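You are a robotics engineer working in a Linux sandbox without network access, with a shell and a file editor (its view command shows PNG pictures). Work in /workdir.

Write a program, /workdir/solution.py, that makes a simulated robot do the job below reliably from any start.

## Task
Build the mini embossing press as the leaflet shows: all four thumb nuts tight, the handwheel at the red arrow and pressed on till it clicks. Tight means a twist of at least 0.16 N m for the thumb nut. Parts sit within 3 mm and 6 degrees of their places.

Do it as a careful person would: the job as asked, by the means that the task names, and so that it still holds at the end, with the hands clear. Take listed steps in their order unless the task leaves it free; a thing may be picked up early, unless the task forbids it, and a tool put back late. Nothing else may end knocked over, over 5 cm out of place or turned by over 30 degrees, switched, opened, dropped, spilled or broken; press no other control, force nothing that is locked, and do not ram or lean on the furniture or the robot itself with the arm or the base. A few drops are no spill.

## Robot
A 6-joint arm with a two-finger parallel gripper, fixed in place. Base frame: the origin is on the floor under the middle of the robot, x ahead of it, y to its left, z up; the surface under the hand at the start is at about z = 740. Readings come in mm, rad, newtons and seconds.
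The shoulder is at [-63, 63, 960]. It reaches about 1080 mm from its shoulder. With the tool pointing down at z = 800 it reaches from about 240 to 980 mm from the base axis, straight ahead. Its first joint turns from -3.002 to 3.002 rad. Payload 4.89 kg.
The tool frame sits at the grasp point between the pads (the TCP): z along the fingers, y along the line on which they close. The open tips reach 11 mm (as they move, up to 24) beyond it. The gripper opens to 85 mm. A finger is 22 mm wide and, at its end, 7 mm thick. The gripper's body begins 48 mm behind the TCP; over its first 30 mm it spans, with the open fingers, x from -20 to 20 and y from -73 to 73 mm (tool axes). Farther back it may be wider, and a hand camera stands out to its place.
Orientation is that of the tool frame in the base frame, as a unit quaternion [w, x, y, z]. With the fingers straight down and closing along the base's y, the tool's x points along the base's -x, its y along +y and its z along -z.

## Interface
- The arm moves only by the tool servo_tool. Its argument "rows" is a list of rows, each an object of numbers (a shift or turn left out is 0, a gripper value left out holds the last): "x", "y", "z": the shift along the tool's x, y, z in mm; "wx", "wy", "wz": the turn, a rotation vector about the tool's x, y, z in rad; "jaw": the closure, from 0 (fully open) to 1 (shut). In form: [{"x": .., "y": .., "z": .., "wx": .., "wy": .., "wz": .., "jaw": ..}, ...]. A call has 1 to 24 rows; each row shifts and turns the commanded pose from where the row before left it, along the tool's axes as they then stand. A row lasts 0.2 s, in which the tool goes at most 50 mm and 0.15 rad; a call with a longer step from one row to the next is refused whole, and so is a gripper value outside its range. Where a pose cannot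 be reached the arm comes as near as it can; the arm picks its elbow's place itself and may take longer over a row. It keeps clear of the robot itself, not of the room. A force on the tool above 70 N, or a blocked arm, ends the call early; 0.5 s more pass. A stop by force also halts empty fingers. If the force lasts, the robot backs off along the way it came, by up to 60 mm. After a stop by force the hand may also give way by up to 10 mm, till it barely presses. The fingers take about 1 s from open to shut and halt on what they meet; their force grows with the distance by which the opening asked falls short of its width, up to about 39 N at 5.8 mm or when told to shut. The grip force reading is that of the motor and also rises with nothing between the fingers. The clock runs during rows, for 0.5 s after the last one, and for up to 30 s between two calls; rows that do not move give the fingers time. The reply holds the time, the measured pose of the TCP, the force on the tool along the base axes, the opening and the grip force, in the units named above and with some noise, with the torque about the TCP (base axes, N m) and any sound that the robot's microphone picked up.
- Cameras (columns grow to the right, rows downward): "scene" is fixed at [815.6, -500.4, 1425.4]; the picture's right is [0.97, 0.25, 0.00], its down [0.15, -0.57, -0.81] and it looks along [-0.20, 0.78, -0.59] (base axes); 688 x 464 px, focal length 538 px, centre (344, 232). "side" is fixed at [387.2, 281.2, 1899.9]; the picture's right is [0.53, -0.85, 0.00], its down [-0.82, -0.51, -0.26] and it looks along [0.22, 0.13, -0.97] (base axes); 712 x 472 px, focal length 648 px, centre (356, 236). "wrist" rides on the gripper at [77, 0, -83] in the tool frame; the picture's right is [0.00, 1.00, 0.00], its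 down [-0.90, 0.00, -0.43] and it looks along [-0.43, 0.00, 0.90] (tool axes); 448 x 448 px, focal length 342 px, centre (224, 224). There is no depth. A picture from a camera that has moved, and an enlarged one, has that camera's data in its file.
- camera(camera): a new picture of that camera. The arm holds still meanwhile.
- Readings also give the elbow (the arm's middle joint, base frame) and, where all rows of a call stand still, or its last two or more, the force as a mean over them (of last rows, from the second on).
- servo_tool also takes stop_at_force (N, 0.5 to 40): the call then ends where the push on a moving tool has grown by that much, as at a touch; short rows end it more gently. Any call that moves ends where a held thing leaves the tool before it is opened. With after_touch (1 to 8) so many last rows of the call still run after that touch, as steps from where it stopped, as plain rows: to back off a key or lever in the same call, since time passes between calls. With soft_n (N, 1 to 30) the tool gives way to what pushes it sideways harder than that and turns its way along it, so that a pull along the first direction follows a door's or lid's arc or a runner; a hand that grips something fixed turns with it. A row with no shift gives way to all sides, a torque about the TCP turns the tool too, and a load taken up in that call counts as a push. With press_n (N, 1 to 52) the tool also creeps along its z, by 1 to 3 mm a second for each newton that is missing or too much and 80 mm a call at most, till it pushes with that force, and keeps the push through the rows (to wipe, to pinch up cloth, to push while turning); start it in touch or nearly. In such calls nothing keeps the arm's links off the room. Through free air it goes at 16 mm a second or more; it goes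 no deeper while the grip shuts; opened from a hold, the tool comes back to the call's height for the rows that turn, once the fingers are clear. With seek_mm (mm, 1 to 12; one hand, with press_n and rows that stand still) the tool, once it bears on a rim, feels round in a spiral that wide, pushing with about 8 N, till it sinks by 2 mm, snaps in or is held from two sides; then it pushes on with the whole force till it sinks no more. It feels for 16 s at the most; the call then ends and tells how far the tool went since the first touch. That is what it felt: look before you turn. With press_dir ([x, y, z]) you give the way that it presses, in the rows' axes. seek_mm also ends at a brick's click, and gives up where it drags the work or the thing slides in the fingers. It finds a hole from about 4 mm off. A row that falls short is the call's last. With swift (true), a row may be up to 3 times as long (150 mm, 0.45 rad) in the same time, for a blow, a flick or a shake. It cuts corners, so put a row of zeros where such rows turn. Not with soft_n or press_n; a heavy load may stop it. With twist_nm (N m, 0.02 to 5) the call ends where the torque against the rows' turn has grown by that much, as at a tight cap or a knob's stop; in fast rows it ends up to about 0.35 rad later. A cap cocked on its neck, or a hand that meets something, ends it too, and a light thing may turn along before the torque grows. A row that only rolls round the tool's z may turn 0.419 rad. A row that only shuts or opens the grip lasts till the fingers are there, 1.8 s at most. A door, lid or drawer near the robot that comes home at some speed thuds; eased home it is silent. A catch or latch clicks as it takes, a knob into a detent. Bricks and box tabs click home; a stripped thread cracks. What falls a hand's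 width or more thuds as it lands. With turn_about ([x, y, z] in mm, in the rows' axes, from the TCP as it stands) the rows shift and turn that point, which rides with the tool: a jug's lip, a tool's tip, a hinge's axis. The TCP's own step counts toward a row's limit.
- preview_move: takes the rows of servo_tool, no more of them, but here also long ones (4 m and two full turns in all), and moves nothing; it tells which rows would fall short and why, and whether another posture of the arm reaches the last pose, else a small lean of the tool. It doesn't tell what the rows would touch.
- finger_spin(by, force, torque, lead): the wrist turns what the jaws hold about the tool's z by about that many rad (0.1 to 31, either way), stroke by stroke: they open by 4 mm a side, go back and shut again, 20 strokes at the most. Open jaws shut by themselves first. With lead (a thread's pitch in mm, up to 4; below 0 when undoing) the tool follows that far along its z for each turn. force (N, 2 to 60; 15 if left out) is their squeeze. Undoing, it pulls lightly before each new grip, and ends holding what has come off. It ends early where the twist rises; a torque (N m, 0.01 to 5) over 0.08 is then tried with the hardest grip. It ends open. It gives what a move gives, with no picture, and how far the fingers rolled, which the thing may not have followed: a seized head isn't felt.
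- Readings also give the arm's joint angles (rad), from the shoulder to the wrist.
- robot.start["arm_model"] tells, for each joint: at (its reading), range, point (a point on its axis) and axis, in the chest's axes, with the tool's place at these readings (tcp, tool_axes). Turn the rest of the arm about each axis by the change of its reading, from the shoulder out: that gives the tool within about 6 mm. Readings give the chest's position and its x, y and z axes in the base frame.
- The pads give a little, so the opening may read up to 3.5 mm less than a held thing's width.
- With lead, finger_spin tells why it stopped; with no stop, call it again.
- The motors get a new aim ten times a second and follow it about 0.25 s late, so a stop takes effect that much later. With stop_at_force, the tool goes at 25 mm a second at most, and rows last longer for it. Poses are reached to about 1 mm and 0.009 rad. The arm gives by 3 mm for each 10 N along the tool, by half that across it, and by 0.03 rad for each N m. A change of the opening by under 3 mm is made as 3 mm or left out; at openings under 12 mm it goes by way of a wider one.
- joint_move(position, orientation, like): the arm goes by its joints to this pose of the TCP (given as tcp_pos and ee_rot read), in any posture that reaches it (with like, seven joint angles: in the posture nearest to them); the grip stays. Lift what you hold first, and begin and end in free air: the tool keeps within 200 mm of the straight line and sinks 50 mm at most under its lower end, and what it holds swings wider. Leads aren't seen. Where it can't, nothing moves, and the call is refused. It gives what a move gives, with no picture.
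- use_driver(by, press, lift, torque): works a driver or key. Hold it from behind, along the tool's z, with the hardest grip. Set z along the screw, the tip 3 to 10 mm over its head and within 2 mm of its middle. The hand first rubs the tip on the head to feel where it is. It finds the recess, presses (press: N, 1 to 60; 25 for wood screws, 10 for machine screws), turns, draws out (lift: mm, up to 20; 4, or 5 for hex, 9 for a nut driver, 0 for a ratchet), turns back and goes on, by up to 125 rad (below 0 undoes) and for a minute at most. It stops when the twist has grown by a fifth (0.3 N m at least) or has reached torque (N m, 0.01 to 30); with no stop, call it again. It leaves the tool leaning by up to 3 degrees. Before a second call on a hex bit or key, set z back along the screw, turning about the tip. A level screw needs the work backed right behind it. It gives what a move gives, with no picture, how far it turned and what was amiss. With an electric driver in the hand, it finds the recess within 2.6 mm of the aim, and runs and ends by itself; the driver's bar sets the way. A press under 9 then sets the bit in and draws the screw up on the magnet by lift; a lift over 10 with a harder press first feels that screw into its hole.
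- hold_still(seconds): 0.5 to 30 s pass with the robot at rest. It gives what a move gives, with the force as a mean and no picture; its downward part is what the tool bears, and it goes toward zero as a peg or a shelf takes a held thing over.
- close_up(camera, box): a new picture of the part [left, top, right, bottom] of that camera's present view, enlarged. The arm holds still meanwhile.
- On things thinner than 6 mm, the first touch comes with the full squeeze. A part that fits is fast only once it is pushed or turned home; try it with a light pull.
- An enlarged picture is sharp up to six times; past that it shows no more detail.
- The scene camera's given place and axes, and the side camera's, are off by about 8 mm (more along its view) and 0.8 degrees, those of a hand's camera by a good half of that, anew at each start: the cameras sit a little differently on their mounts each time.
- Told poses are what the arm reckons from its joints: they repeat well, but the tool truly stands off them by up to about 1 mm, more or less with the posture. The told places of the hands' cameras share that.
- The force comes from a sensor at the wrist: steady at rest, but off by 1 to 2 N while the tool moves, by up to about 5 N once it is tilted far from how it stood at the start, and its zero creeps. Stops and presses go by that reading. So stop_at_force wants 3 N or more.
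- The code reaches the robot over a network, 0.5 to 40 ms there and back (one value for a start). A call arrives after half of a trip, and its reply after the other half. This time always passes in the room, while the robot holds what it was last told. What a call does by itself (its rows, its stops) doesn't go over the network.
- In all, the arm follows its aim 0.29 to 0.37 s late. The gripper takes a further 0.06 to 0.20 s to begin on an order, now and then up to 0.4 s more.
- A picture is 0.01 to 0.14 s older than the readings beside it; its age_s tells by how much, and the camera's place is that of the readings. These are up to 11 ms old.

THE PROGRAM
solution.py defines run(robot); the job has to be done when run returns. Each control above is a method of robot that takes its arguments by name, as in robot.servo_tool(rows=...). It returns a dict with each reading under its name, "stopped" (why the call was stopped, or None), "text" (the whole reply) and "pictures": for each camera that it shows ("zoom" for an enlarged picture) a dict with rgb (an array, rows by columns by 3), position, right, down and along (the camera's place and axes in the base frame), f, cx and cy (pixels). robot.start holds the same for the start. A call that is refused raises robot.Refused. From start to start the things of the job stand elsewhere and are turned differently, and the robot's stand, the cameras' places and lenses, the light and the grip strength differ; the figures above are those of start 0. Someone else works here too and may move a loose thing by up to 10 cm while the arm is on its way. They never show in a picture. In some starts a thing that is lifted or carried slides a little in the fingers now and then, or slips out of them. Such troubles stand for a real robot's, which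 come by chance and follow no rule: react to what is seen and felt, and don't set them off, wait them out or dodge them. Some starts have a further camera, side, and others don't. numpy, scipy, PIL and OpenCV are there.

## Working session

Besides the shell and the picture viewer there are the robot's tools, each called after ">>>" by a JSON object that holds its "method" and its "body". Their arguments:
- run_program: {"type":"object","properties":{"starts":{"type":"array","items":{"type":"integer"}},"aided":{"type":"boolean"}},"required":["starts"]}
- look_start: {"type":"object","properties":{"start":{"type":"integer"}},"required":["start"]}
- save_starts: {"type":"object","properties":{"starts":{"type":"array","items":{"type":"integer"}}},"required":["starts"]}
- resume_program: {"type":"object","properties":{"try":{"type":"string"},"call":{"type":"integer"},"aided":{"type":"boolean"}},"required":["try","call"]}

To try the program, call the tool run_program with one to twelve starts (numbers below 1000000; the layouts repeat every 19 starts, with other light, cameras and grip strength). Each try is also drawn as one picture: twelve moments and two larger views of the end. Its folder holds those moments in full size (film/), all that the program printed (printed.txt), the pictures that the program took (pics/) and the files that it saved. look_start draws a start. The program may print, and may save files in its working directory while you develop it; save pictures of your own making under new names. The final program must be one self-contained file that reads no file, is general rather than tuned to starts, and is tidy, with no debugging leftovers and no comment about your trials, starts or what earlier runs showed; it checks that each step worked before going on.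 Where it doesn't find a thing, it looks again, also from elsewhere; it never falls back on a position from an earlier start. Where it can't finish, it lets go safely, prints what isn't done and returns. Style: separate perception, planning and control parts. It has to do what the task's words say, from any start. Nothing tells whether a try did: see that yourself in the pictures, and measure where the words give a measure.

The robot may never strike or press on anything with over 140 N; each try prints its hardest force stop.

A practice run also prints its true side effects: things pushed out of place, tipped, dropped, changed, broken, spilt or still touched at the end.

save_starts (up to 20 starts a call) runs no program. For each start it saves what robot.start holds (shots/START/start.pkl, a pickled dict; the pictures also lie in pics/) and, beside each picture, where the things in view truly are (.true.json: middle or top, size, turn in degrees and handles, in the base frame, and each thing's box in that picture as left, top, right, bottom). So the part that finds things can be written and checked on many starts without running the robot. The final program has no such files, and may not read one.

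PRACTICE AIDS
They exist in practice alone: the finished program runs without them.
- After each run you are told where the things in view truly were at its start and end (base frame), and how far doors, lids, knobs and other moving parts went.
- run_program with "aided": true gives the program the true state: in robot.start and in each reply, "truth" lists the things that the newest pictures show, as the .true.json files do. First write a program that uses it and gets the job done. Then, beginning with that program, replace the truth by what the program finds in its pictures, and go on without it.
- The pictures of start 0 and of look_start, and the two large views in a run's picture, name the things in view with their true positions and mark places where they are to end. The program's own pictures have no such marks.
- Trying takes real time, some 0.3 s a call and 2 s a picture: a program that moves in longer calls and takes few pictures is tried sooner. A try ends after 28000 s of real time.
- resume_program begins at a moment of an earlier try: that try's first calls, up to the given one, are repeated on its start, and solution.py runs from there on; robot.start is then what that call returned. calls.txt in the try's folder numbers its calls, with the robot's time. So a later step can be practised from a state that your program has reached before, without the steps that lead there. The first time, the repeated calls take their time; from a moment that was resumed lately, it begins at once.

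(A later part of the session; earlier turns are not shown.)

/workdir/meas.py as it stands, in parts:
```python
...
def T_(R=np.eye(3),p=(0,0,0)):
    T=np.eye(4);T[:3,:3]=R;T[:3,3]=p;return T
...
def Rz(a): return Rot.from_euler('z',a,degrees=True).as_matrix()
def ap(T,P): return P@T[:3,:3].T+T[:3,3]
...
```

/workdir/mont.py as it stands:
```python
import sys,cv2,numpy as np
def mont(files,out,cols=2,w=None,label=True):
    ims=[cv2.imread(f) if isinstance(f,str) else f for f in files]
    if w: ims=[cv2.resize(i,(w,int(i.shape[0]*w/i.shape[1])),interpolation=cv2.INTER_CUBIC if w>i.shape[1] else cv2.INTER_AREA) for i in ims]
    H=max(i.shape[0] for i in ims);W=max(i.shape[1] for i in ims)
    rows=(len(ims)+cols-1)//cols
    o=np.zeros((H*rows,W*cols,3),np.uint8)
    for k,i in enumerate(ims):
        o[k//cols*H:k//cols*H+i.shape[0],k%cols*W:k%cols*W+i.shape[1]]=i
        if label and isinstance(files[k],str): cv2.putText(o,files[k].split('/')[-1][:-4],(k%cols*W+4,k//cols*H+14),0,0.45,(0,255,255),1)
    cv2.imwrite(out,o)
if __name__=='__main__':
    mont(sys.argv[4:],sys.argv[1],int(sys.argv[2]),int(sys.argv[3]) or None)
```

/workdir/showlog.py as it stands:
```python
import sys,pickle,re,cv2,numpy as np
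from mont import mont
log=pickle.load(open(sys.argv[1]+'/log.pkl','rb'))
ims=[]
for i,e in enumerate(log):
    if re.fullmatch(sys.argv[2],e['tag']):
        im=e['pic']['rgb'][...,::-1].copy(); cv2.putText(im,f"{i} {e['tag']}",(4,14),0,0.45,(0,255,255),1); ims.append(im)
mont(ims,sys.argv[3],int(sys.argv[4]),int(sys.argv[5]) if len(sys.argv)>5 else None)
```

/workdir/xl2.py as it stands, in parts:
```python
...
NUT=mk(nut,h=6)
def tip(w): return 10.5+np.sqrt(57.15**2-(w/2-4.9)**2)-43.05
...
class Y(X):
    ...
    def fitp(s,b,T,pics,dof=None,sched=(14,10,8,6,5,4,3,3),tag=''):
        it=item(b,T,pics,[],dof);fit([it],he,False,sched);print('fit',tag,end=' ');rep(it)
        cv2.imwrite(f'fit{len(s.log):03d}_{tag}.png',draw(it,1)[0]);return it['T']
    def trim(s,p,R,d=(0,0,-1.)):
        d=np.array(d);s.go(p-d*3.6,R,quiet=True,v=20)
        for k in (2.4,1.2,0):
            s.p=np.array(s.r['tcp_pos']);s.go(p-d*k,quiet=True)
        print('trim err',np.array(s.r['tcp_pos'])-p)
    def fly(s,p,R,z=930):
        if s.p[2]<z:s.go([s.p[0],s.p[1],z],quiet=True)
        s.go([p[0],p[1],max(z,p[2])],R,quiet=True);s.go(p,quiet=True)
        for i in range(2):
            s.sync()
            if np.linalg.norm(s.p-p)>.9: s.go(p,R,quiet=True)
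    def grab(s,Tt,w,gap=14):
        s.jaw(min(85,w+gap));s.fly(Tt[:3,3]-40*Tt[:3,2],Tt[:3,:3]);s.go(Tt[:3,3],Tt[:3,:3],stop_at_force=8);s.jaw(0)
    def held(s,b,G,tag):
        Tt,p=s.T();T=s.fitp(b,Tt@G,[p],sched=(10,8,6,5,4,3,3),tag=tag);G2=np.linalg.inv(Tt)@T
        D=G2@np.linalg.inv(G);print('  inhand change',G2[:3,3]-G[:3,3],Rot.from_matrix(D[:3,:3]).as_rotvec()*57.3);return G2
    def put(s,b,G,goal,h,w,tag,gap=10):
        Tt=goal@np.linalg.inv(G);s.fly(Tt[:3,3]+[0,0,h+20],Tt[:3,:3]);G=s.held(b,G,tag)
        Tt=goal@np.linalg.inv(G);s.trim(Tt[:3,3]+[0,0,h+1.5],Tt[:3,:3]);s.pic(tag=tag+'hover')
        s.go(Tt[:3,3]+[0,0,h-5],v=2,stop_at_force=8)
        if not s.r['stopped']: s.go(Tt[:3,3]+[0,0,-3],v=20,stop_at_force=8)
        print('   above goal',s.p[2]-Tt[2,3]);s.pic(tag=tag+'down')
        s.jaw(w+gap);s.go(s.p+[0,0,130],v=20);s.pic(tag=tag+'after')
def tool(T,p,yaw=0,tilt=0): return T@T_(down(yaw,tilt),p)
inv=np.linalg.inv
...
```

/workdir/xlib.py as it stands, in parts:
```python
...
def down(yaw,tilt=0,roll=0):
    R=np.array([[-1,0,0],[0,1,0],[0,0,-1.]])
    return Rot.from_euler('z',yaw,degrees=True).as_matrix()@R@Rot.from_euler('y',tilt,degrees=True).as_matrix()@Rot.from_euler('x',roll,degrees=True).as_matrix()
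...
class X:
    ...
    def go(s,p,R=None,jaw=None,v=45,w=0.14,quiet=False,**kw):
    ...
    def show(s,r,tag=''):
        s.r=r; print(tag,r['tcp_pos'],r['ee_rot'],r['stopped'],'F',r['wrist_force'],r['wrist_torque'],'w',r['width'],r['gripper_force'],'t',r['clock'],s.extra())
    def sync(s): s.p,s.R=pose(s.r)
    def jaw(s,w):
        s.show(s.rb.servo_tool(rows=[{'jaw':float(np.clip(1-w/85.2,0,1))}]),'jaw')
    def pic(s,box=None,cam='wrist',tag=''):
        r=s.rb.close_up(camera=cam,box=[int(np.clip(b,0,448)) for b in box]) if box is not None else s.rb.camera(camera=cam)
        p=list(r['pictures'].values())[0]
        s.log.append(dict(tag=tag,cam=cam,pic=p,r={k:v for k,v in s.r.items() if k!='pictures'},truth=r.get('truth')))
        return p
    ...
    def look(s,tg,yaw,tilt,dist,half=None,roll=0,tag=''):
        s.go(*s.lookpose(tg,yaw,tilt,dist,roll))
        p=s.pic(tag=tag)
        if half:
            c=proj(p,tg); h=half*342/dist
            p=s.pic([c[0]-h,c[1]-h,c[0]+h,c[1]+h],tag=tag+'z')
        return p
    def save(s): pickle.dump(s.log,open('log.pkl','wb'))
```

View /workdir/v/a.png

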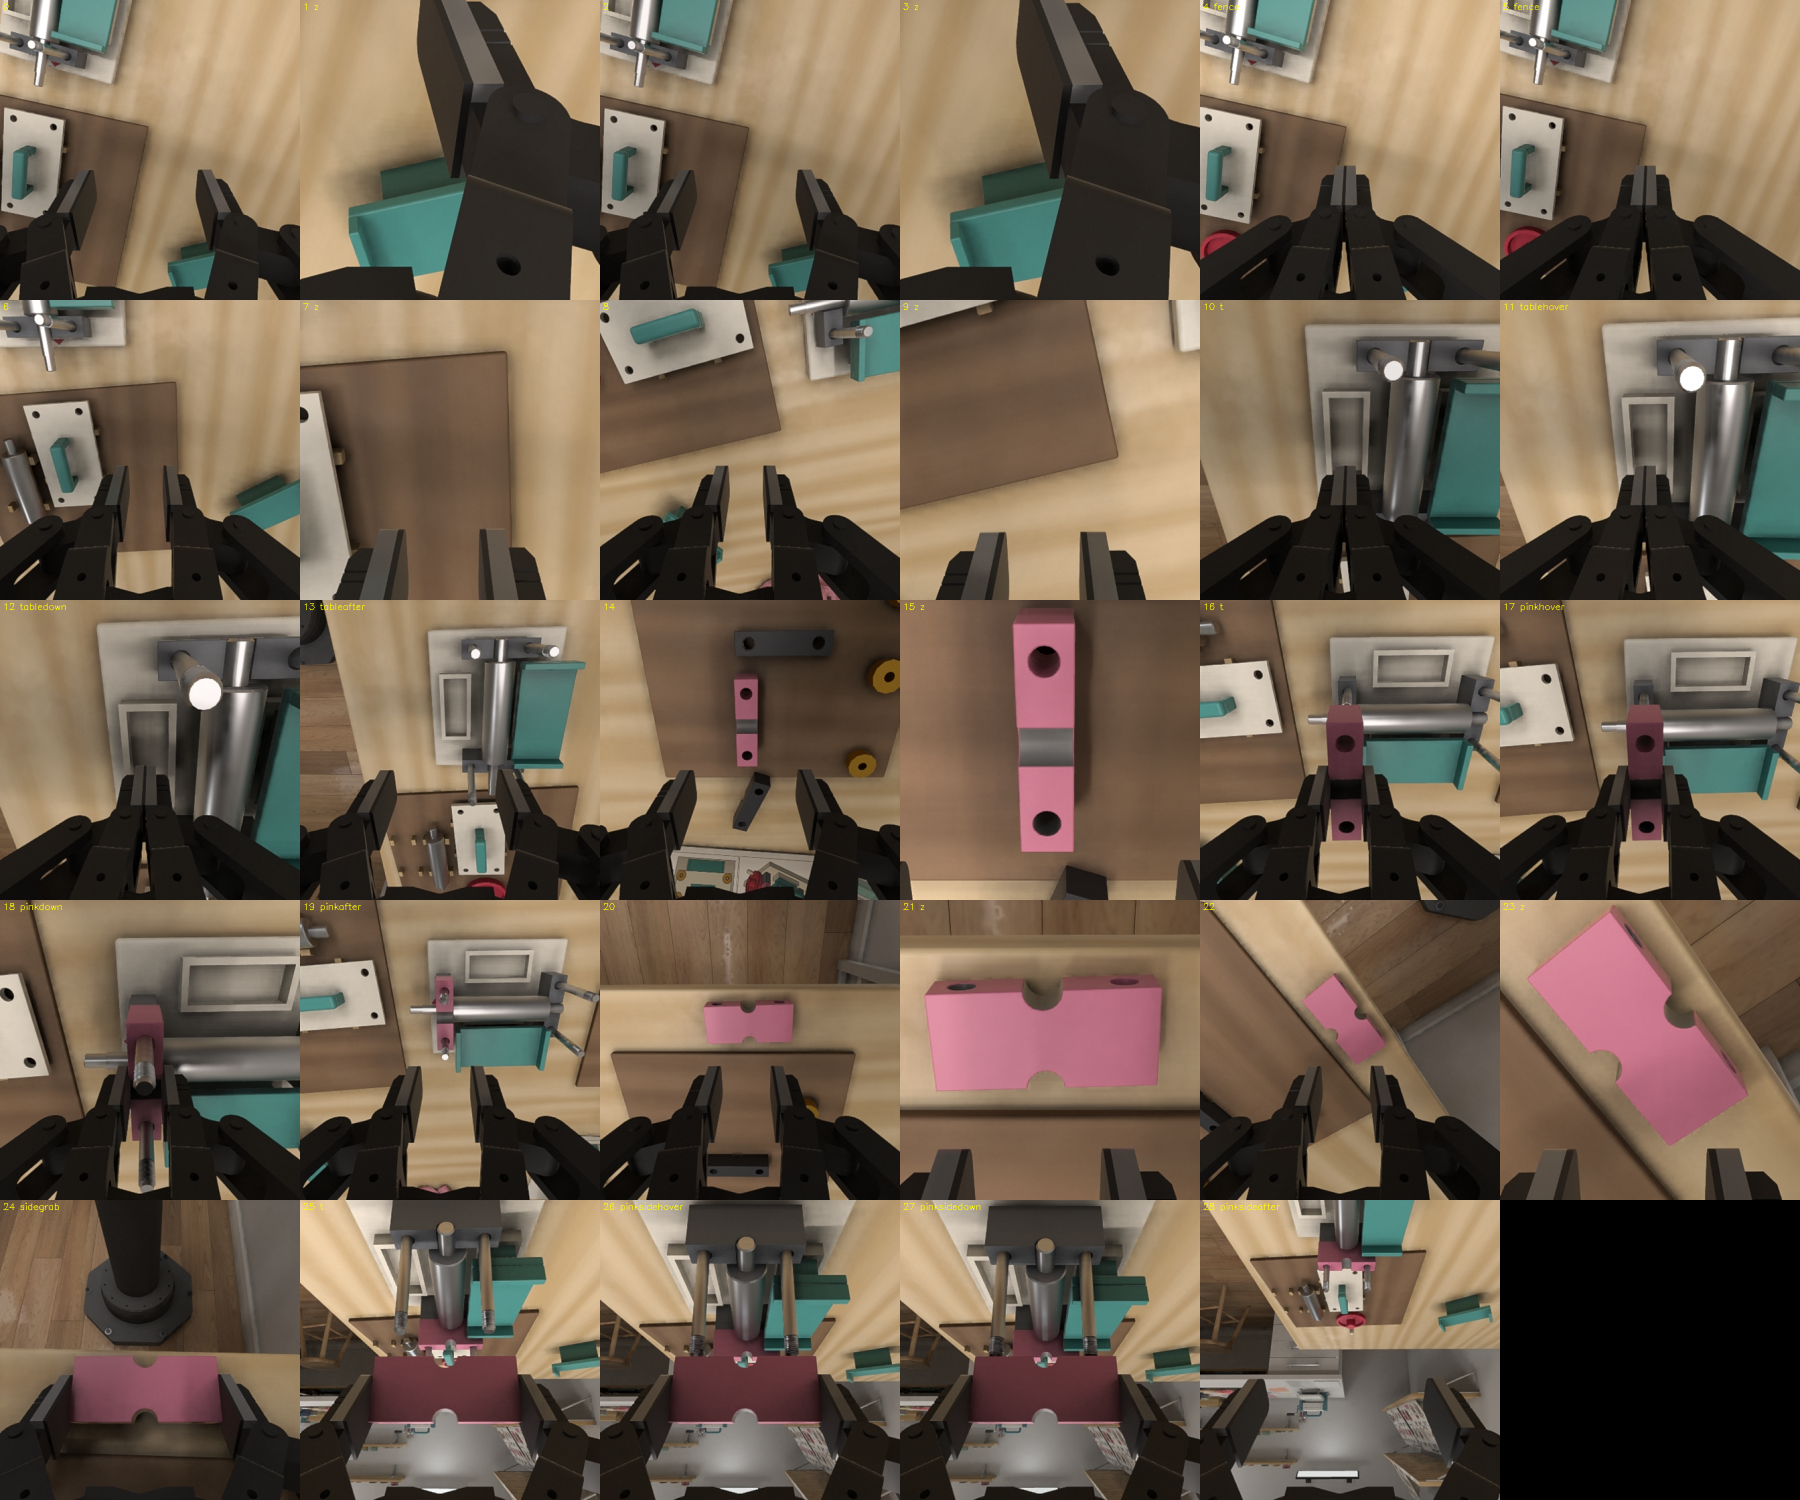

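```bash
cd /workdir
tail -2 runs/009_start0/calls.txt
cat > solution.py <<'E'
import sys; sys.path.insert(0,'/workdir')
from xl2 import *
def RY(a): return Rot.from_euler('y',a,degrees=True).as_matrix()
def run(robot):
    x=Y(robot); x.show(robot.hold_still(seconds=.5)); x.sync()
    B=np.load('/workdir/B.npy')
    T=T_(Rz(-102),(1047,320,740))
    T=x.fitp(TABLE,T,[x.look(T[:3,3]+[0,0,40],a,-15,300,80) for a in (0,35)],[1,1,0,0,0,1],tag='far')
    R=T[:3,:3]@down(90,-40); tp=ap(T,np.array([[-51.25,-8,49+11*np.sin(.7)]]))[0]
    Tt=T_(R,tp-R[:,2]*tip(5.5)); x.go(x.p+[0,0,-30],R);x.grab(Tt,5.5,16); x.pic(tag='fence'); x.go(x.p+[0,0,40],v=10); x.pic(tag='fence')
    G=inv(Tt)@T; T=T_(Rz(-75),(833,290,748)); Tt=T@inv(G)
    x.go(Tt[:3,3]+[0,0,40],Tt[:3,:3],v=30); x.go(Tt[:3,3]-[0,0,2],v=10,stop_at_force=5); x.jaw(20); x.go(x.p+[0,0,80])
    T=x.fitp(TABLE,T,[x.look(T[:3,3]+[0,0,40],a,0,260,80) for a in (-45,35)],[1,1,0,0,0,1],tag='near')
    Tt=tool(T,(0,0,41+tip(52)),0);x.grab(Tt,52);x.go(x.p+[0,0,60])
    x.put(TABLE,inv(Tt)@T,B@T_(p=(0,-45,16)),13,52,'table',6)
    T=T_(Rz(-41.4),(779,89,763))
    T=x.fitp(SHORT,T,[x.look(T[:3,3],45,0,250,90)],[1,1,0,0,0,1],tag='short')
    Tt=tool(T,(0,0,tip(30)-8),0);x.grab(Tt,30);x.go(x.p+[0,0,60]);x.show(robot.hold_still(seconds=.5))
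    x.put(SHORT,inv(Tt)@T,B@T_(p=(0,0,84)),20,30,'short',8)
    for T,sx in ((T_(Rz(45),(463,535,757)),1),(T_(Rz(-65+180),(598,632,753)),-1)):
        if sx<0:
            T=T_(Rz(-65)@Rot.from_euler('x',-7,degrees=True).as_matrix(),(598,632,753))
        T=x.fitp(CAP,T,[x.look(T[:3,3],a,0,200,50) for a in (10,80)],tag='cap')
        Tt=tool(T,(0,0,-6+tip(76)),0);x.grab(Tt,76);x.go(x.p+[0,0,60]);x.show(robot.hold_still(seconds=.5))
        x.put(CAP,inv(Tt)@T,B@T_(p=(66*sx,0,93)),37,76,'cap')
    T=T_(Rz(-41),(798,170,758))
    T=x.fitp(PLATE,T,[x.look(T[:3,3],a,0,280,100) for a in (-30,45)],tag='plate')
    Tt=tool(T,(0,0,20+tip(15)),0);x.grab(Tt,15);x.go(x.p+[0,0,60]);x.show(robot.hold_still(seconds=.5))
    x.put(PLATE,inv(Tt)@T,B@T_(p=(0,0,102)),19,15,'plate')
    x.save()
E
```

```text
226 262.8 s servo_tool
227 262.8 s camera
```

>>> {"method": "resume_program", "body": {"try": "009_start0", "call": 227}}

```text
start 0: the program ran to its end; ended at 451 s after 165 calls; force stops 0; side effects: none; picture: runs/010_start0/film.png
truly, at the start (base frame, mm): press base middle [682.0, 397.0, 801.0], turned 69.0 degrees; foot bearing middle [486.0, 443.0, 765.0], turned -64.0 degrees; foot bearing middle [570.0, 516.0, 765.0], turned -45.0 degrees; double bearing middle [325.0, 420.0, 749.0], turned -135.0 degrees; double bearing middle [528.0, 559.0, 765.0], turned -45.0 degrees; bearing cap middle [463.0, 535.0, 757.0], turned -135.0 degrees; bearing cap middle [598.0, 632.0, 753.0], turned -65.0 degrees; long drive roller middle [753.0, 36.0, 763.0], turned 49.0 degrees; short idle roller middle [779.0, 89.0, 763.0], turned 49.0 degrees; feed table middle [833.0, 290.0, 779.0], turned -170.0 degrees; feed table middle [1047.0, 320.0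, 771.0], turned -102.0 degrees; handle plate middle [798.0, 170.0, 776.0], turned -41.0 degrees; thumb nut middle [353.0, 528.0, 755.0], turned -153.0 degrees; thumb nut middle [373.0, 571.0, 755.0], turned -135.0 degrees; thumb nut middle [419.0, 617.0, 755.0], turned -135.0 degrees; thumb nut middle [482.0, 673.0, 755.0], turned 48.0 degrees
truly, at the end (base frame, mm): press base middle [633.0, 334.0, 801.0], turned -38.0 degrees; foot bearing middle [580.0, 374.0, 773.0], turned -38.0 degrees; foot bearing middle [686.0, 294.0, 773.0], turned -37.0 degrees; double bearing middle [580.0, 374.0, 807.0], turned -37.0 degrees; double bearing middle [685.0, 293.0, 807.0], turned -37.0 degrees; bearing cap middle [685.0, 293.0, 833.0], turned 143.0 degrees; bearing cap middle [581.0, 691.0, 749.0], turned -21.0 degrees; long drive roller middle [645.0, 324.0, 789.0], turned -127.0 degrees; short idle roller middle [631.0, 334.0, 823.0], turned -127.0 degrees; feed table middle [660.0, 369.0, 787.0], turned 142.0 degrees; feed table middle [1047.0, 320.0, 771.0], turned -102.0 degrees; handle plate middle [645.0, 337.0, 880.0], turned -45.0 degrees; thumb nut middle [371.0, 536.0, 755.0], turned -152.0 degrees; thumb nut middle [391.0, 579.0, 755.0], turned -135.0 degrees; thumb nut middle [437.0, 625.0, 755.0], turned -135.0 degrees; thumb nut middle [501.0, 681.0, 755.0], turned 48.0 degrees
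row's line, as far along as the tool got F [-0.1, 0.6, 1.4] [-0.03, -0.03, 0.02] w 0.0 t 413.9 ["stopped in row 2: the force on the tool changed by as much as was asked; the commanded pose now lies on the row's line, as far along as the tool got"]
   above goal 12.640836126668432
jaw [599.7, 387.0, 855.2] [0.009, 0.379, 0.925, 0.005] None F [7.5, 7.0, 0.0] [0.0, 0.08, -0.02] w 84.0 0.1 t 417.0 ['mean force: [1.13, 1.68, 0.95]']
go [598.1 385.  984.8] err [-0.6 -0.7 -0.2] [ 0.17 -0.19  0.11] None F [0.3, 0.1, -0.2] [-0.04, 0.06, -0.01] w 85.2 t 419.1 []
go [782.38 179.02 938.38] err [0.32 0.88 0.52] [ 0.19 -0.17  0.45] None F [0.3, 0.5, 0.2] [-0.09, 0.06, -0.02] w 85.2 t 422.1 []
go [785.25 157.25 938.38] err [0.15 1.55 1.12] [ 0.15 -0.06  0.18] None F [0.2, 0.2, -0.2] [-0.05, 0.07, 0.02] w 85.2 t 424.8 []
fit plate {} [797.93 169.44 758.62] [-41.13  -0.38   1.75] rms [0.43, 0.45]
jaw [785.7, 157.9, 938.2] [0.0, -0.383, 0.924, 0.001] None F [-0.3, 0.0, -0.1] [-0.02, -0.02, -0.01] w 28.8 0.0 t 427.6 ['mean force: [0.05, 0.22, -0.35]']
go [796.82 168.62 803.14] err [ 0.38 -0.02  0.56] [0.12 0.01 0.02] None F [0.2, -0.3, 0.6] [0.04, 0.06, 0.0] w 28.8 t 433.9 []
jaw [797.2, 168.6, 803.8] [0.008, 0.351, 0.936, 0.014] None F [0.1, -0.2, 0.5] [-0.01, 0.08, 0.01] w 16.0 38.3 t 435.4 ['mean force: [0.18, -0.21, 0.57]']
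go [797.2 168.6 863.7] err [0.  0.  0.2] [ 0.03 -0.25 -0.  ] None F [-0.2, 0.2, -1.4] [-0.07, -0.01, -0.01] w 16.0 t 436.5 []
 [797.2, 168.7, 863.9] [0.01, 0.351, 0.936, 0.015] None F [0.0, 0.7, -1.3] [-0.12, 0.01, -0.02] w 16.0 38.9 t 437.5 ['mean force: [0.03, 0.34, -1.38]']
fit plate {} [645.21 337.5  880.04] [-45.29  -0.18  -1.25] rms [0.33]
  inhand change [-0.1  -0.18  1.12] [ 1.49 -0.13 -0.04]
trim err [-0.25 -0.45 -0.15]
go [644.65 336.45 901.65] err [ 0.15 -0.25  5.45] [-0.39 -0.21  0.07] stopped in row 4: the force on the tool changed by as much as was asked; the commanded pose now lies on the row's line, as far along as the tool got F [0.2, 0.0, 0.8] [-0.1, -0.02, 0.05] w 16.0 t 447.4 ["stopped in row 4: the force on the tool changed by as much as was asked; the commanded pose now lies on the row's line, as far along as the tool got"]
   above goal 19.45354248285207
jaw [644.7, 336.2, 907.2] [0.007, 0.382, 0.924, 0.01] None F [0.1, 0.1, 0.3] [-0.01, 0.03, 0.04] w 25.2 0.1 t 448.7 ['mean force: [0.22, 0.02, 0.41]']
go [ 644.8  336.2 1037.1] err [ 0.  -0.6  0.5] [-0.   -0.    0.11] None F [0.1, 0.5, -0.4] [-0.1, 0.02, 0.01] w 25.2 t 450.8 []
```

```bash
cd /workdir; sed -E "s/stopped in row ([0-9]+): the force[^F]*F/STOP\1 F/; s/\[\"stopped.*//" runs/010_start0/printed.txt | cut -c1-190 | head -75; python3 showlog.py runs/010_start0 '.*' v/a.png 8 240
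```

```text
 [593.6, 388.8, 1017.1] [0.361, 0.348, 0.853, -0.147] None F [1.1, -2.0, 0.2] [0.18, 0.19, 0.13] w 85.2 0.0 t 263.8 ['mean force: [1.01, -2.08, 0.06]']
go [971.47 320.   965.98] err [-9.37  0.6   1.32] [-0.21 -1.21 -1.07] None F [0.7, -0.1, -0.1] [-0.02, 0.12, 0.05] w 85.2 t 266.6 ['out of reach, approached as far as the arm can: row 9 (row
go [985.13 276.68 965.98] err [-11.23  17.72   0.62] [ -0.17  -0.73 -14.49] None F [0.8, 0.6, -0.5] [-0.1, 0.14, 0.02] w 85.2 t 268.1 ['out of reach, approached as far as the arm can: row 4 
fit far {} [1047.89  320.71  740.  ] [-101.88    0.     -0.  ] rms [0.49, 0.55]
go [973.9 294.4 936.6] err [-0.4 -0.1  0.7] [ 0.54 -0.02 -0.01] None F [1.8, -0.7, 0.4] [0.05, 0.31, 0.12] w 85.2 t 270.1 []
jaw [973.6, 294.0, 936.2] [0.341, 0.099, 0.934, -0.032] None F [2.0, -0.6, 0.6] [0.05, 0.36, 0.1] w 21.2 0.1 t 271.8 ['mean force: [2.12, -0.82, 0.46]']
go [1035.16  375.76  814.9 ] err [-12.46   1.74  13.5 ] [-0.09 -0.1  -0.  ] None F [1.7, -1.2, 0.1] [0.1, 0.26, 0.16] w 21.2 t 275.9 ['out of reach, approached as far as the arm can: row 1 (
jaw [1022.7, 377.5, 828.5] [0.341, 0.097, 0.934, -0.036] None F [1.7, -1.1, 0.3] [0.09, 0.27, 0.16] w 0.0 28.5 t 277.1 ['mean force: [1.69, -1.19, 0.14]']
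go [1022.7  377.5  868.4] err [-0.8 -0.1 -0.5] [0. 0. 0.] None F [1.7, -1.1, -0.1] [0.08, 0.27, 0.14] w 0.0 t 278.6 []
go [796.76 333.35 862.9 ] err [-0.86 -0.45 -0.3 ] [ 0.09 -0.22 -0.06] None F [2.4, -0.1, -0.3] [-0.02, 0.32, 0.15] w 0.0 t 281.1 []
go [796.76 333.35 820.9 ] err [-0.26 -0.05  0.2 ] [ 0.09 -0.22 -0.06] None F [2.1, -0.5, 0.0] [0.02, 0.28, 0.19] w 0.0 t 283.4 []
jaw [796.5, 333.3, 821.1] [0.341, -0.122, 0.931, 0.045] None F [2.1, -0.2, 0.0] [-0.01, 0.29, 0.17] w 20.0 0.0 t 284.7 ['mean force: [2.21, -0.31, 0.06]']
go [796.5 333.3 901.1] err [ 0.5 -0.5 -0.1] [0. 0. 0.] None F [2.1, -0.3, -0.1] [-0.01, 0.31, 0.15] w 20.0 t 285.8 []
go [825.05 297.95 949.57] err [ 1.05 -0.45  0.33] [0.04 0.11 0.23] None F [0.2, 0.7, 0.3] [-0.1, 0.06, 0.01] w 20.0 t 288.3 []
go [823.79 283.55 949.57] err [ 1.31 -0.15 -0.57] [-0.18  0.18  0.17] None F [0.0, 0.2, 0.1] [-0.03, 0.02, 0.02] w 20.0 t 291.0 []
fit near {} [833.29 290.3  748.  ] [-74.17  -0.    -0.  ] rms [0.49, 0.33]
jaw [825.0, 283.4, 949.1] [-0.002, -0.302, 0.953, -0.001] None F [-0.1, 0.3, 0.1] [-0.03, 0.01, 0.01] w 66.0 0.0 t 292.6 ['mean force: [-0.01, 0.15, 0.18]']
go [833.29 290.3  809.56] err [-0.19  0.    0.44] [-0.05 -0.25  0.01] None F [0.1, 0.4, 0.5] [-0.08, 0.02, 0.01] w 66.0 t 300.3 []
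jaw [833.2, 290.3, 810.1] [0.002, 0.603, 0.798, 0.001] None F [0.0, 0.2, 0.7] [-0.05, 0.01, 0.01] w 0.0 20.5 t 302.2 ['mean force: [0.09, 0.32, 0.7]']
go [833.1 290.3 870. ] err [-0.3  0.3 -0.2] [0. 0. 0.] None F [0.0, 0.1, -0.5] [-0.01, 0.02, 0.0] w 0.0 t 303.3 []
fit table {} [613.98 304.82 788.5 ] [-45.08   0.22   0.56] rms [0.29]
  inhand change [-0.89  0.82  0.74] [-0.6  -0.04  0.11]
trim err [ 0.11 -0.16  0.2 ]
go [612.79 305.86 826.3 ] err [0.21 0.44 0.5 ] [ 0.48 -0.24  0.04] None F [0.1, -0.2, 0.1] [0.02, 0.04, 0.01] w 0.0 t 312.3 []
go [612.79 305.86 815.3 ] err [-0.59  0.14 -0.3 ] [0. 0. 0.] None F [0.6, -0.1, 0.7] [0.01, 0.12, 0.03] w 0.0 t 313.5 []
   above goal -3.304689360039788
jaw [611.9, 305.8, 815.7] [0.0, 0.382, 0.924, -0.002] None F [-0.7, -0.8, 1.9] [-0.02, 0.01, 0.0] w 58.4 0.0 t 315.4 ['mean force: [-0.35, -0.35, 1.36]']
go [612.2 306.  945. ] err [ 0.7  1.1 -0.1] [-0.3  -0.12  0.  ] None F [0.0, 0.5, 0.0] [-0.1, 0.02, -0.03] w 58.4 t 317.5 []
go [773.45  83.45 915.16] err [0.25 0.25 0.74] [-0.28  0.38 -0.08] None F [-0.1, 0.3, 0.1] [-0.05, 0.02, 0.02] w 58.4 t 320.6 []
fit short {} [778.52  89.59 763.  ] [-41.27  -0.    -0.  ] rms [0.3]
jaw [773.7, 83.7, 915.7] [-0.004, -0.382, 0.924, -0.001] None F [0.0, 0.5, -0.1] [-0.06, 0.05, 0.02] w 44.4 0.0 t 322.0 ['mean force: [-0.05, 0.44, -0.04]']
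go [778.52  89.59 778.7 ] err [-0.02  0.01  0.8 ] [ 0.32 -0.12  0.05] None F [-0.2, 0.0, 2.5] [0.02, 0.03, 0.01] w 44.4 t 330.2 []
jaw [779.4, 89.9, 781.4] [0.001, 0.352, 0.936, 0.002] None F [-0.7, -0.1, 5.1] [0.14, -0.09, 0.01] w 30.0 39.1 t 331.7 ['mean force: [-0.16, 0.21, 4.52]']
go [778.5  89.6 839.5] err [ 0.5  0.3 -1.2] [-0.17  0.19 -0.11] None F [0.4, 0.3, -2.7] [0.0, 0.06, -0.02] w 30.0 t 332.8 []
 [779.1, 90.0, 838.8] [0.0, 0.353, 0.936, 0.001] None F [0.4, 0.2, -2.9] [0.01, 0.06, -0.02] w 30.0 39.0 t 333.8 ['mean force: [0.36, 0.21, -2.83]']
fit short {} [645.15 338.29 862.42] [-45.08   1.34   0.19] rms [0.3]
  inhand change [0.7  0.67 1.78] [ 0.01  1.45 -0.08]
trim err [-0.27  0.2  -0.19]
go [645.07 336.5  856.49] err [ 0.13 -0.5   0.31] [ 0.15  0.15 -0.03] None F [0.0, 0.2, -2.2] [-0.02, 0.02, 0.01] w 30.0 t 344.3 []
go [645.07 336.5  838.49] err [ 0.03  0.3  10.81] [-0.28 -0.38  0.15] STOP1 F [0.9, 0.0, -1.2] [0.04, 0.09, 0.02] w 30.0 t 345.7 
   above goal 7.805690837771408
jaw [645.2, 336.8, 849.3] [0.011, 0.383, 0.924, -0.007] None F [0.3, 0.0, 0.3] [-0.01, 0.07, 0.02] w 38.0 0.1 t 346.8 ['mean force: [0.25, 0.06, -0.06]']
go [645.1 336.8 979.3] err [ 0.8 -0.7  0.1] [-0.08  0.41 -0.  ] None F [-0.2, 0.2, 0.1] [-0.04, 0.0, 0.01] w 38.0 t 348.9 []
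go [471.98 536.58 862.13] err [-0.28 -0.88  1.77] [-0.04  0.46 -0.36] None F [0.2, 0.1, 0.2] [0.0, 0.04, 0.01] w 38.0 t 351.0 []
go [464.58 543.98 862.13] err [ 0.62 -0.28  1.87] [ 0.03  0.32 -0.14] None F [0.4, -0.3, -0.5] [0.03, 0.07, -0.02] w 38.0 t 353.5 []
fit cap {} [463.54 535.98 756.6 ] [45.23  0.01  0.06] rms [0.46, 0.41]
jaw [465.2, 543.7, 863.9] [-0.002, -0.642, 0.767, 0.002] None F [0.4, -0.2, -0.4] [0.02, 0.07, -0.01] w 84.8 0.0 t 355.3 ['mean force: [0.4, -0.16, -0.36]']
go [463.55 535.97 764.64] err [ 0.15  0.83 -0.14] [-0.18  0.01 -0.2 ] None F [0.3, 0.3, 0.0] [-0.05, 0.07, 0.01] w 84.8 t 363.5 []
jaw [463.7, 536.8, 764.7] [-0.001, -0.383, 0.924, -0.001] None F [-0.1, 0.1, 0.4] [-0.03, 0.03, 0.02] w 76.0 38.2 t 365.4 ['mean force: [0.05, 0.13, 0.29]']
go [463.7 536.8 824.5] err [-0.2 -0.1 -0.2] [-0.02 -0.26  0.  ] None F [-0.2, 0.9, -0.5] [-0.14, -0.01, -0.01] w 76.0 t 366.5 []
 [463.5, 536.8, 824.3] [0.001, -0.383, 0.924, -0.002] None F [-0.2, 0.9, -0.6] [-0.15, -0.01, -0.01] w 76.0 38.5 t 367.5 ['mean force: [-0.13, 0.89, -0.5]']
fit cap {} [691.31 291.2  890.02] [-45.8   -0.38  -0.85] rms [0.31]
  inhand change [ 0.73  0.86 -0.06] [ 0.84 -0.17  0.69]
trim err [-0.13 -0.41  0.64]
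go [691.83 289.21 872.96] err [ 0.17 -0.51  0.54] [ 0.01 -0.19 -0.18] None F [1.5, -0.6, -0.1] [-0.12, 0.13, -0.01] w 76.0 t 378.0 []
go [691.83 289.21 837.96] err [ 0.77 -0.31 26.04] [ 0.11 -0.04  0.04] STOP2 F [1.4, -0.7, -0.9] [-0.07, 0.03, -0.04] w 76.0 t 379.4 
   above goal 23.036338885798955
jaw [692.2, 289.9, 863.9] [0.003, 0.379, 0.926, 0.009] None F [0.0, 0.3, -0.5] [-0.04, 0.02, 0.01] w 85.2 0.1 t 380.5 ['mean force: [0.29, 0.13, -0.3]']
go [692.6 288.9 994. ] err [-0.2  0.2  0.7] [0. 0. 0.] None F [-0.2, 0.4, 0.0] [-0.08, 0.0, -0.01] w 85.2 t 382.6 []
go [606.98 633.58 858.13] err [-1.28  0.42  1.27] [-0.02  0.23 -0.02] None F [0.1, 0.2, 0.2] [-0.01, 0.03, -0.01] w 85.2 t 385.1 []
go [599.58 640.98 858.13] err [-1.08  0.62  1.77] [0.01 0.16 0.18] None F [0.3, 0.3, -0.1] [-0.03, 0.08, 0.0] w 85.2 t 387.7 []
fit cap {} [599.35 633.48 750.31] [-65.39  -2.96  -5.6 ] rms [0.47, 0.31]
jaw [598.5, 641.5, 859.8] [-0.001, -0.644, 0.765, 0.001] None F [0.3, 0.3, -0.2] [-0.03, 0.09, 0.0] w 85.2 0.2 t 388.7 ['mean force: [0.27, 0.39, -0.13]']
go [599.89 634.18 758.3 ] err [-0.89  0.02  0.1 ] [-0.29 -0.03  0.07] None F [0.0, -0.3, 0.6] [0.05, 0.02, 0.01] w 85.2 t 398.7 []
jaw [596.9, 634.2, 770.2] [-0.005, 0.54, 0.84, -0.06] None F [-11.2, -4.0, 22.8] [-0.39, 0.21, -0.06] w 0.0 31.7 t 400.8 ['mean force: [-7.39, -3.3, 15.83]']
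go [599.  634.2 818.4] err [0.6 0.2 0.4] [ 0.25 -0.03 -0.01] None F [-0.3, 0.1, 0.1] [0.0, -0.03, 0.0] w 0.0 t 401.9 []
 [599.6, 634.3, 818.7] [-0.004, 0.54, 0.84, -0.056] None F [-0.3, 0.0, -0.1] [0.0, -0.01, 0.0] w 0.0 31.0 t 402.9 ['mean force: [-0.21, -0.01, 0.0]']
fit cap {} [599.38 382.83 888.93] [-45.76   0.95  -0.79] rms [0.29]
  inhand change [-0.78 -0.36  1.13] [0.9  0.72 0.53]
trim err [ 0.24 -0.16  0.84]
go [598.26 384.66 874.16] err [ 0.54 -0.26  0.14] [-0.27  0.21 -0.13] None F [0.1, 0.1, 0.3] [-0.03, 0.02, 0.02] w 0.0 t 412.1 []
go [598.26 384.66 839.16] err [-0.16  0.34 15.64] [0. 0. 0.] STOP2 F [-0.1, 0.6, 1.4] [-0.03, -0.03, 0.02] w 0.0 t 413.9 
   above goal 12.640836126668432
jaw [599.7, 387.0, 855.2] [0.009, 0.379, 0.925, 0.005] None F [7.5, 7.0, 0.0] [0.0, 0.08, -0.02] w 84.0 0.1 t 417.0 ['mean force: [1.13, 1.68, 0.95]']
go [598.1 385.  984.8] err [-0.6 -0.7 -0.2] [ 0.17 -0.19  0.11] None F [0.3, 0.1, -0.2] [-0.04, 0.06, -0.01] w 85.2 t 419.1 []
```

View /workdir/v/a.png

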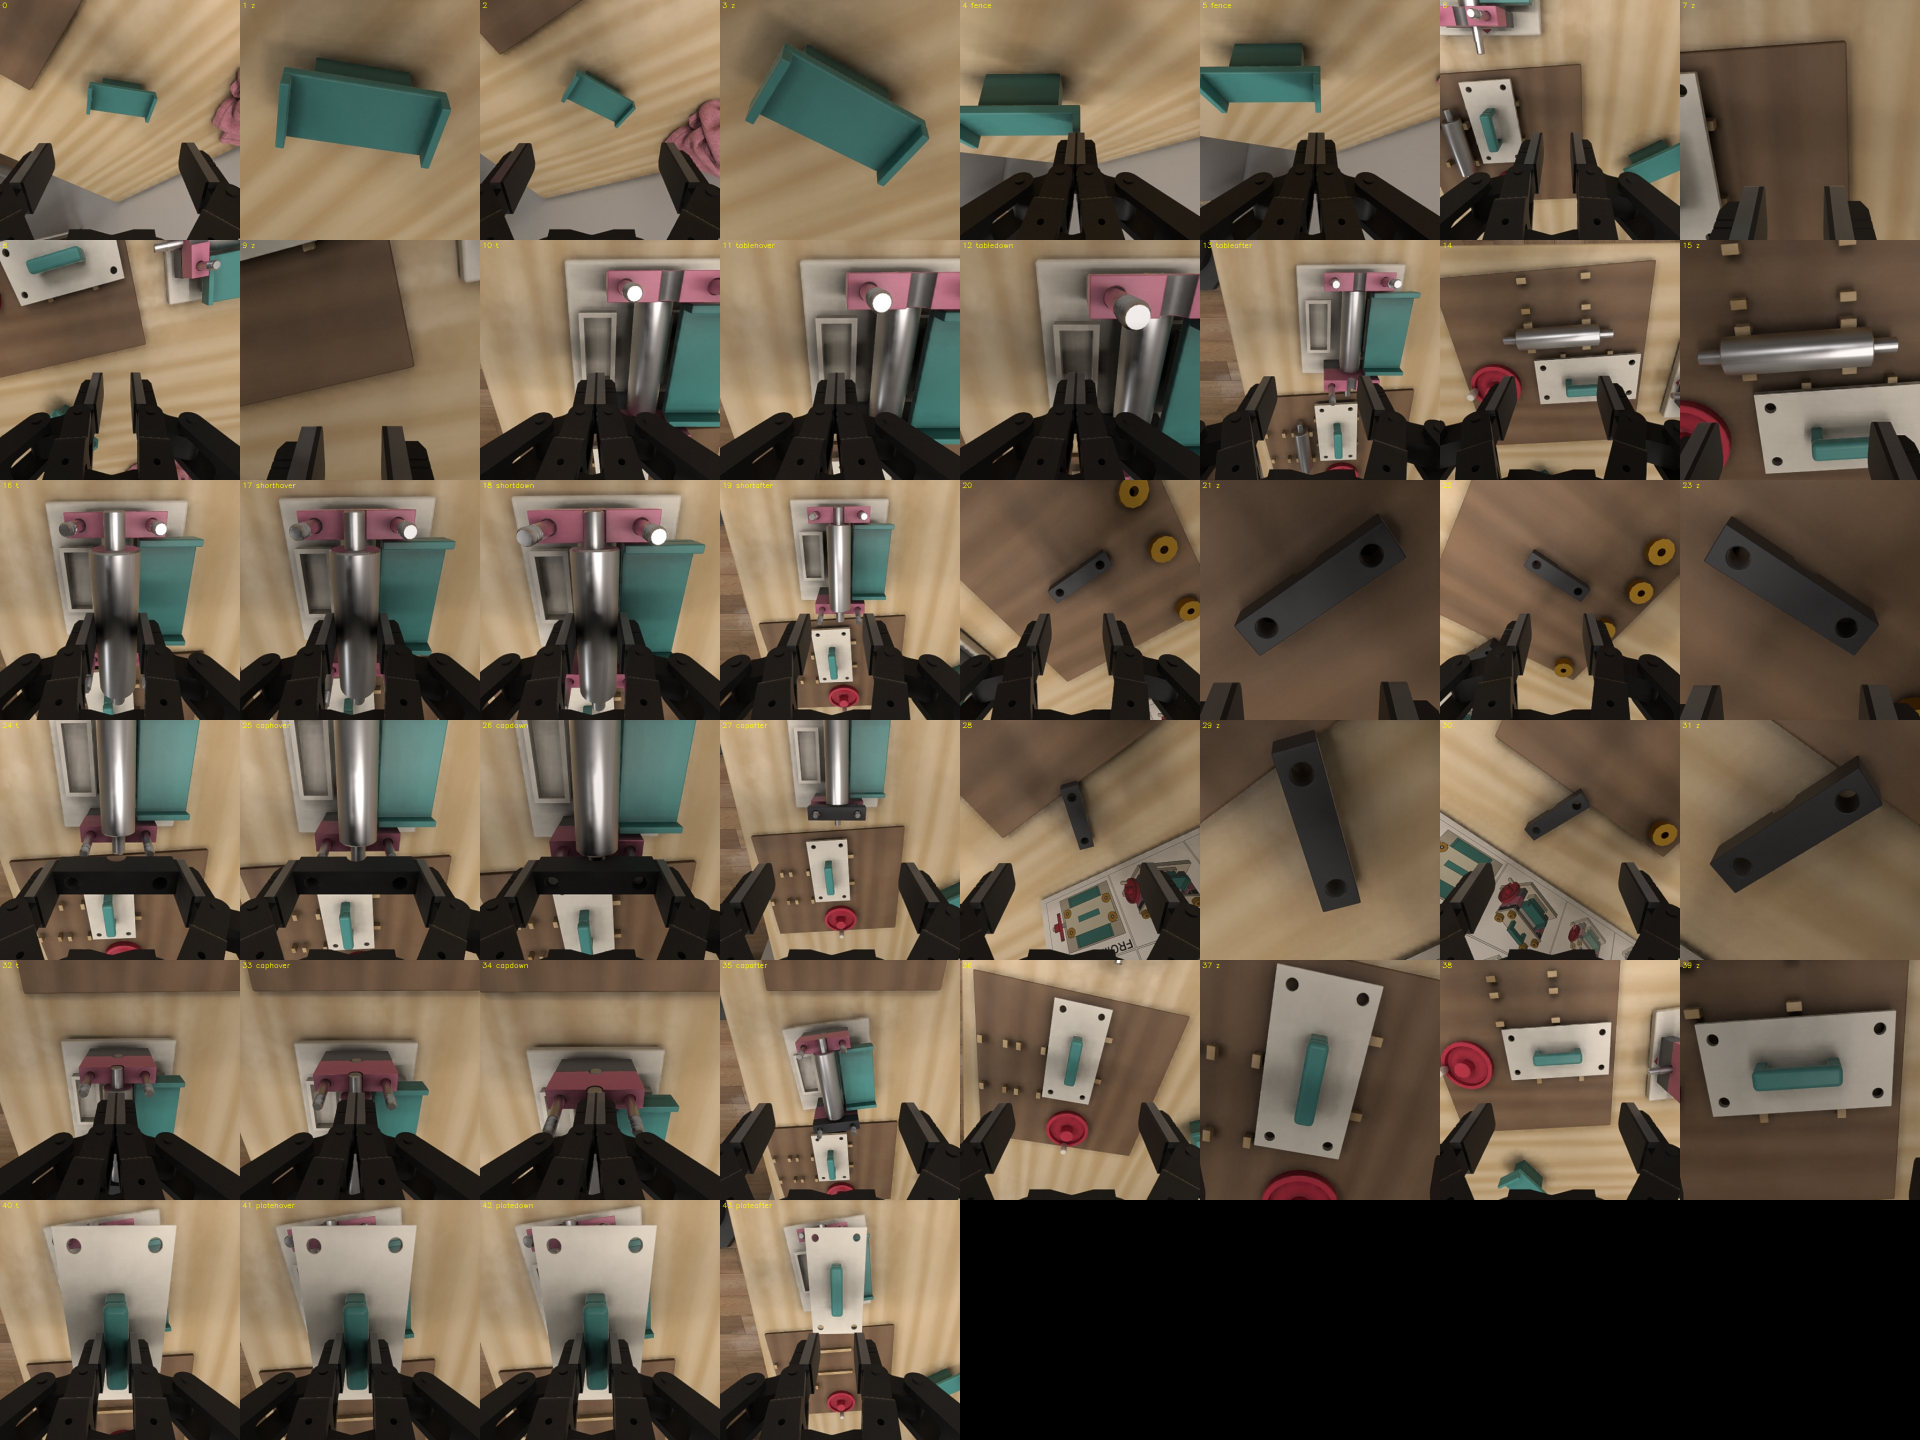

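```bash
cd /workdir
grep -n "38[0-3]\.[0-9] s" runs/010_start0/calls.txt; python3 -c "
import json,glob
for t in json.load(open('shots/0/pics/000_scene.true.json')) if glob.glob('shots/0/pics/000_scene.true.json') else []: print(t)
" | head -30; ls shots/0 shots/0/pics
```

```text
332:332 380.5 s servo_tool
333:333 382.6 s servo_tool
334:334 382.6 s camera
time_s
things
shots/0:
pics
start.pkl

shots/0/pics:
000_scene.json
000_scene.png
000_scene.true.json
000_side.json
000_side.png
000_side.true.json
000_wrist.json
000_wrist.png
000_wrist.true.json
```

```bash
cd /workdir; python3 -c "
import json,glob
for t in json.load(open('shots/0/pics/000_scene.true.json'))['things'][::3]: print(t)
"
cat > solution.py <<'E'
import sys; sys.path.insert(0,'/workdir')
from xl2 import *
def RX(a): return Rot.from_euler('x',a,degrees=True).as_matrix()
def run(robot):
    x=Y(robot); x.show(robot.hold_still(seconds=.5)); x.sync()
    B=np.load('/workdir/B.npy')
    T=T_(Rz(-65)@RX(-7),(598.5,632.5,753))
    pics=[x.look(T[:3,3],a,0,200,50) for a in (10,80)]
    for a in (-7,7): x.fitp(CAP,T_(Rz(-65)@RX(a),(598.5,632.5,753)),pics,tag='cap')
    T=T_(Rz(-65),(598.5,632.5,753))
    Tt=tool(T,(0,0,-1+tip(76)),0);x.grab(Tt,76);x.go(x.p+[0,0,60]);x.show(robot.hold_still(seconds=.5))
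    x.pic(tag='capheld')
    x.go(x.p-[0,0,53],stop_at_force=4);x.go([560,590,790]);x.go([540,570,790]);x.go([540,570,755],v=4,stop_at_force=4);x.jaw(85);x.go(x.p+[0,0,80])
    T=T_(Rz(-65),(540,570,757))
    T=x.fitp(CAP,T,[x.look(T[:3,3],a,0,200,50) for a in (10,80)],[1,1,0,0,0,1],tag='cap')
    Tt=tool(T,(0,0,-6+tip(76)),0);x.grab(Tt,76);x.go(x.p+[0,0,60])
    x.put(CAP,inv(Tt)@T,B@T_(p=(-66,0,93)),37,76,'cap')
    T=T_(Rz(-41),(798,170,758))
    T=x.fitp(PLATE,T,[x.look(T[:3,3],a,0,280,100) for a in (-30,45)],[1,1,0,0,0,1],tag='plate')
    Tt=tool(T,(0,0,20+tip(15)),0);x.grab(Tt,15);x.go(x.p+[0,0,60]);x.show(robot.hold_still(seconds=.5))
    x.put(PLATE,inv(Tt)@T,B@T_(p=(0,0,102)),19,15,'plate')
    x.look(ap(B,np.array([[66,27,110]]))[0],-45,-40,170,30,tag='post')
    T=T_(Rz(-135),(419,617,757))
    T=x.fitp(NUT,T,[x.look(T[:3,3],a,0,180,25) for a in (10,80)],[1,1,0,0,0,1],tag='nut')
    Tt=tool(T,(0,0,-4+tip(27)),180);x.grab(Tt,27);x.go(x.p+[0,0,60]);x.show(robot.hold_still(seconds=.5))
    G=inv(Tt)@T
    goal=B@T_(Rz(180),(66,27,121+9));Tt=goal@inv(G);x.fly(Tt[:3,3]+[0,0,20],Tt[:3,:3]);x.pic([160,200,290,330],tag='nutheld');x.held(NUT,G,'nut')
    x.trim(Tt[:3,3]+[0,0,2],Tt[:3,:3]);x.pic([160,200,290,330],tag='nuthover');print('tip contact z',Tt[2,3])
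    x.go(x.p-[0,0,14],v=1.2,stop_at_force=5);x.pic([160,200,290,330],tag='nutdown')
    x.save()
E
```

```text
{'name': 'press base', 'centre': [682.0, 397.0, 801.0], 'size': [170.0, 150.0, 121.0], 'yaw': 69.0, 'tilt': 0, 'foot_top_z': [740.0, 861.0], 'box': [338, 174, 441, 275]}
{'name': 'double bearing', 'centre': [325.0, 420.0, 749.0], 'size': [18.0, 76.0, 34.0], 'yaw': -135.0, 'tilt': 90, 'foot_top_z': [740.0, 758.0], 'box': [225, 197, 252, 223]}
{'name': 'bearing cap', 'centre': [598.0, 632.0, 753.0], 'size': [18.0, 76.0, 18.0], 'yaw': -65.0, 'tilt': 7, 'foot_top_z': [740.0, 767.0], 'box': [359, 172, 391, 181]}
{'name': 'feed table', 'centre': [833.0, 290.0, 779.0], 'size': [108.0, 52.0, 61.0], 'yaw': -170.0, 'tilt': 0, 'foot_top_z': [748.0, 809.0], 'box': [431, 248, 494, 289]}
{'name': 'thumb nut', 'centre': [353.0, 528.0, 755.0], 'size': [27.0, 27.0, 15.0], 'yaw': -153.0, 'tilt': 0, 'foot_top_z': [748.0, 763.0], 'box': [261, 179, 273, 189]}
{'name': 'thumb nut', 'centre': [482.0, 673.0, 755.0], 'size': [27.0, 27.0, 15.0], 'yaw': 48.0, 'tilt': 0, 'foot_top_z': [748.0, 763.0], 'box': [329, 157, 340, 167]}
```

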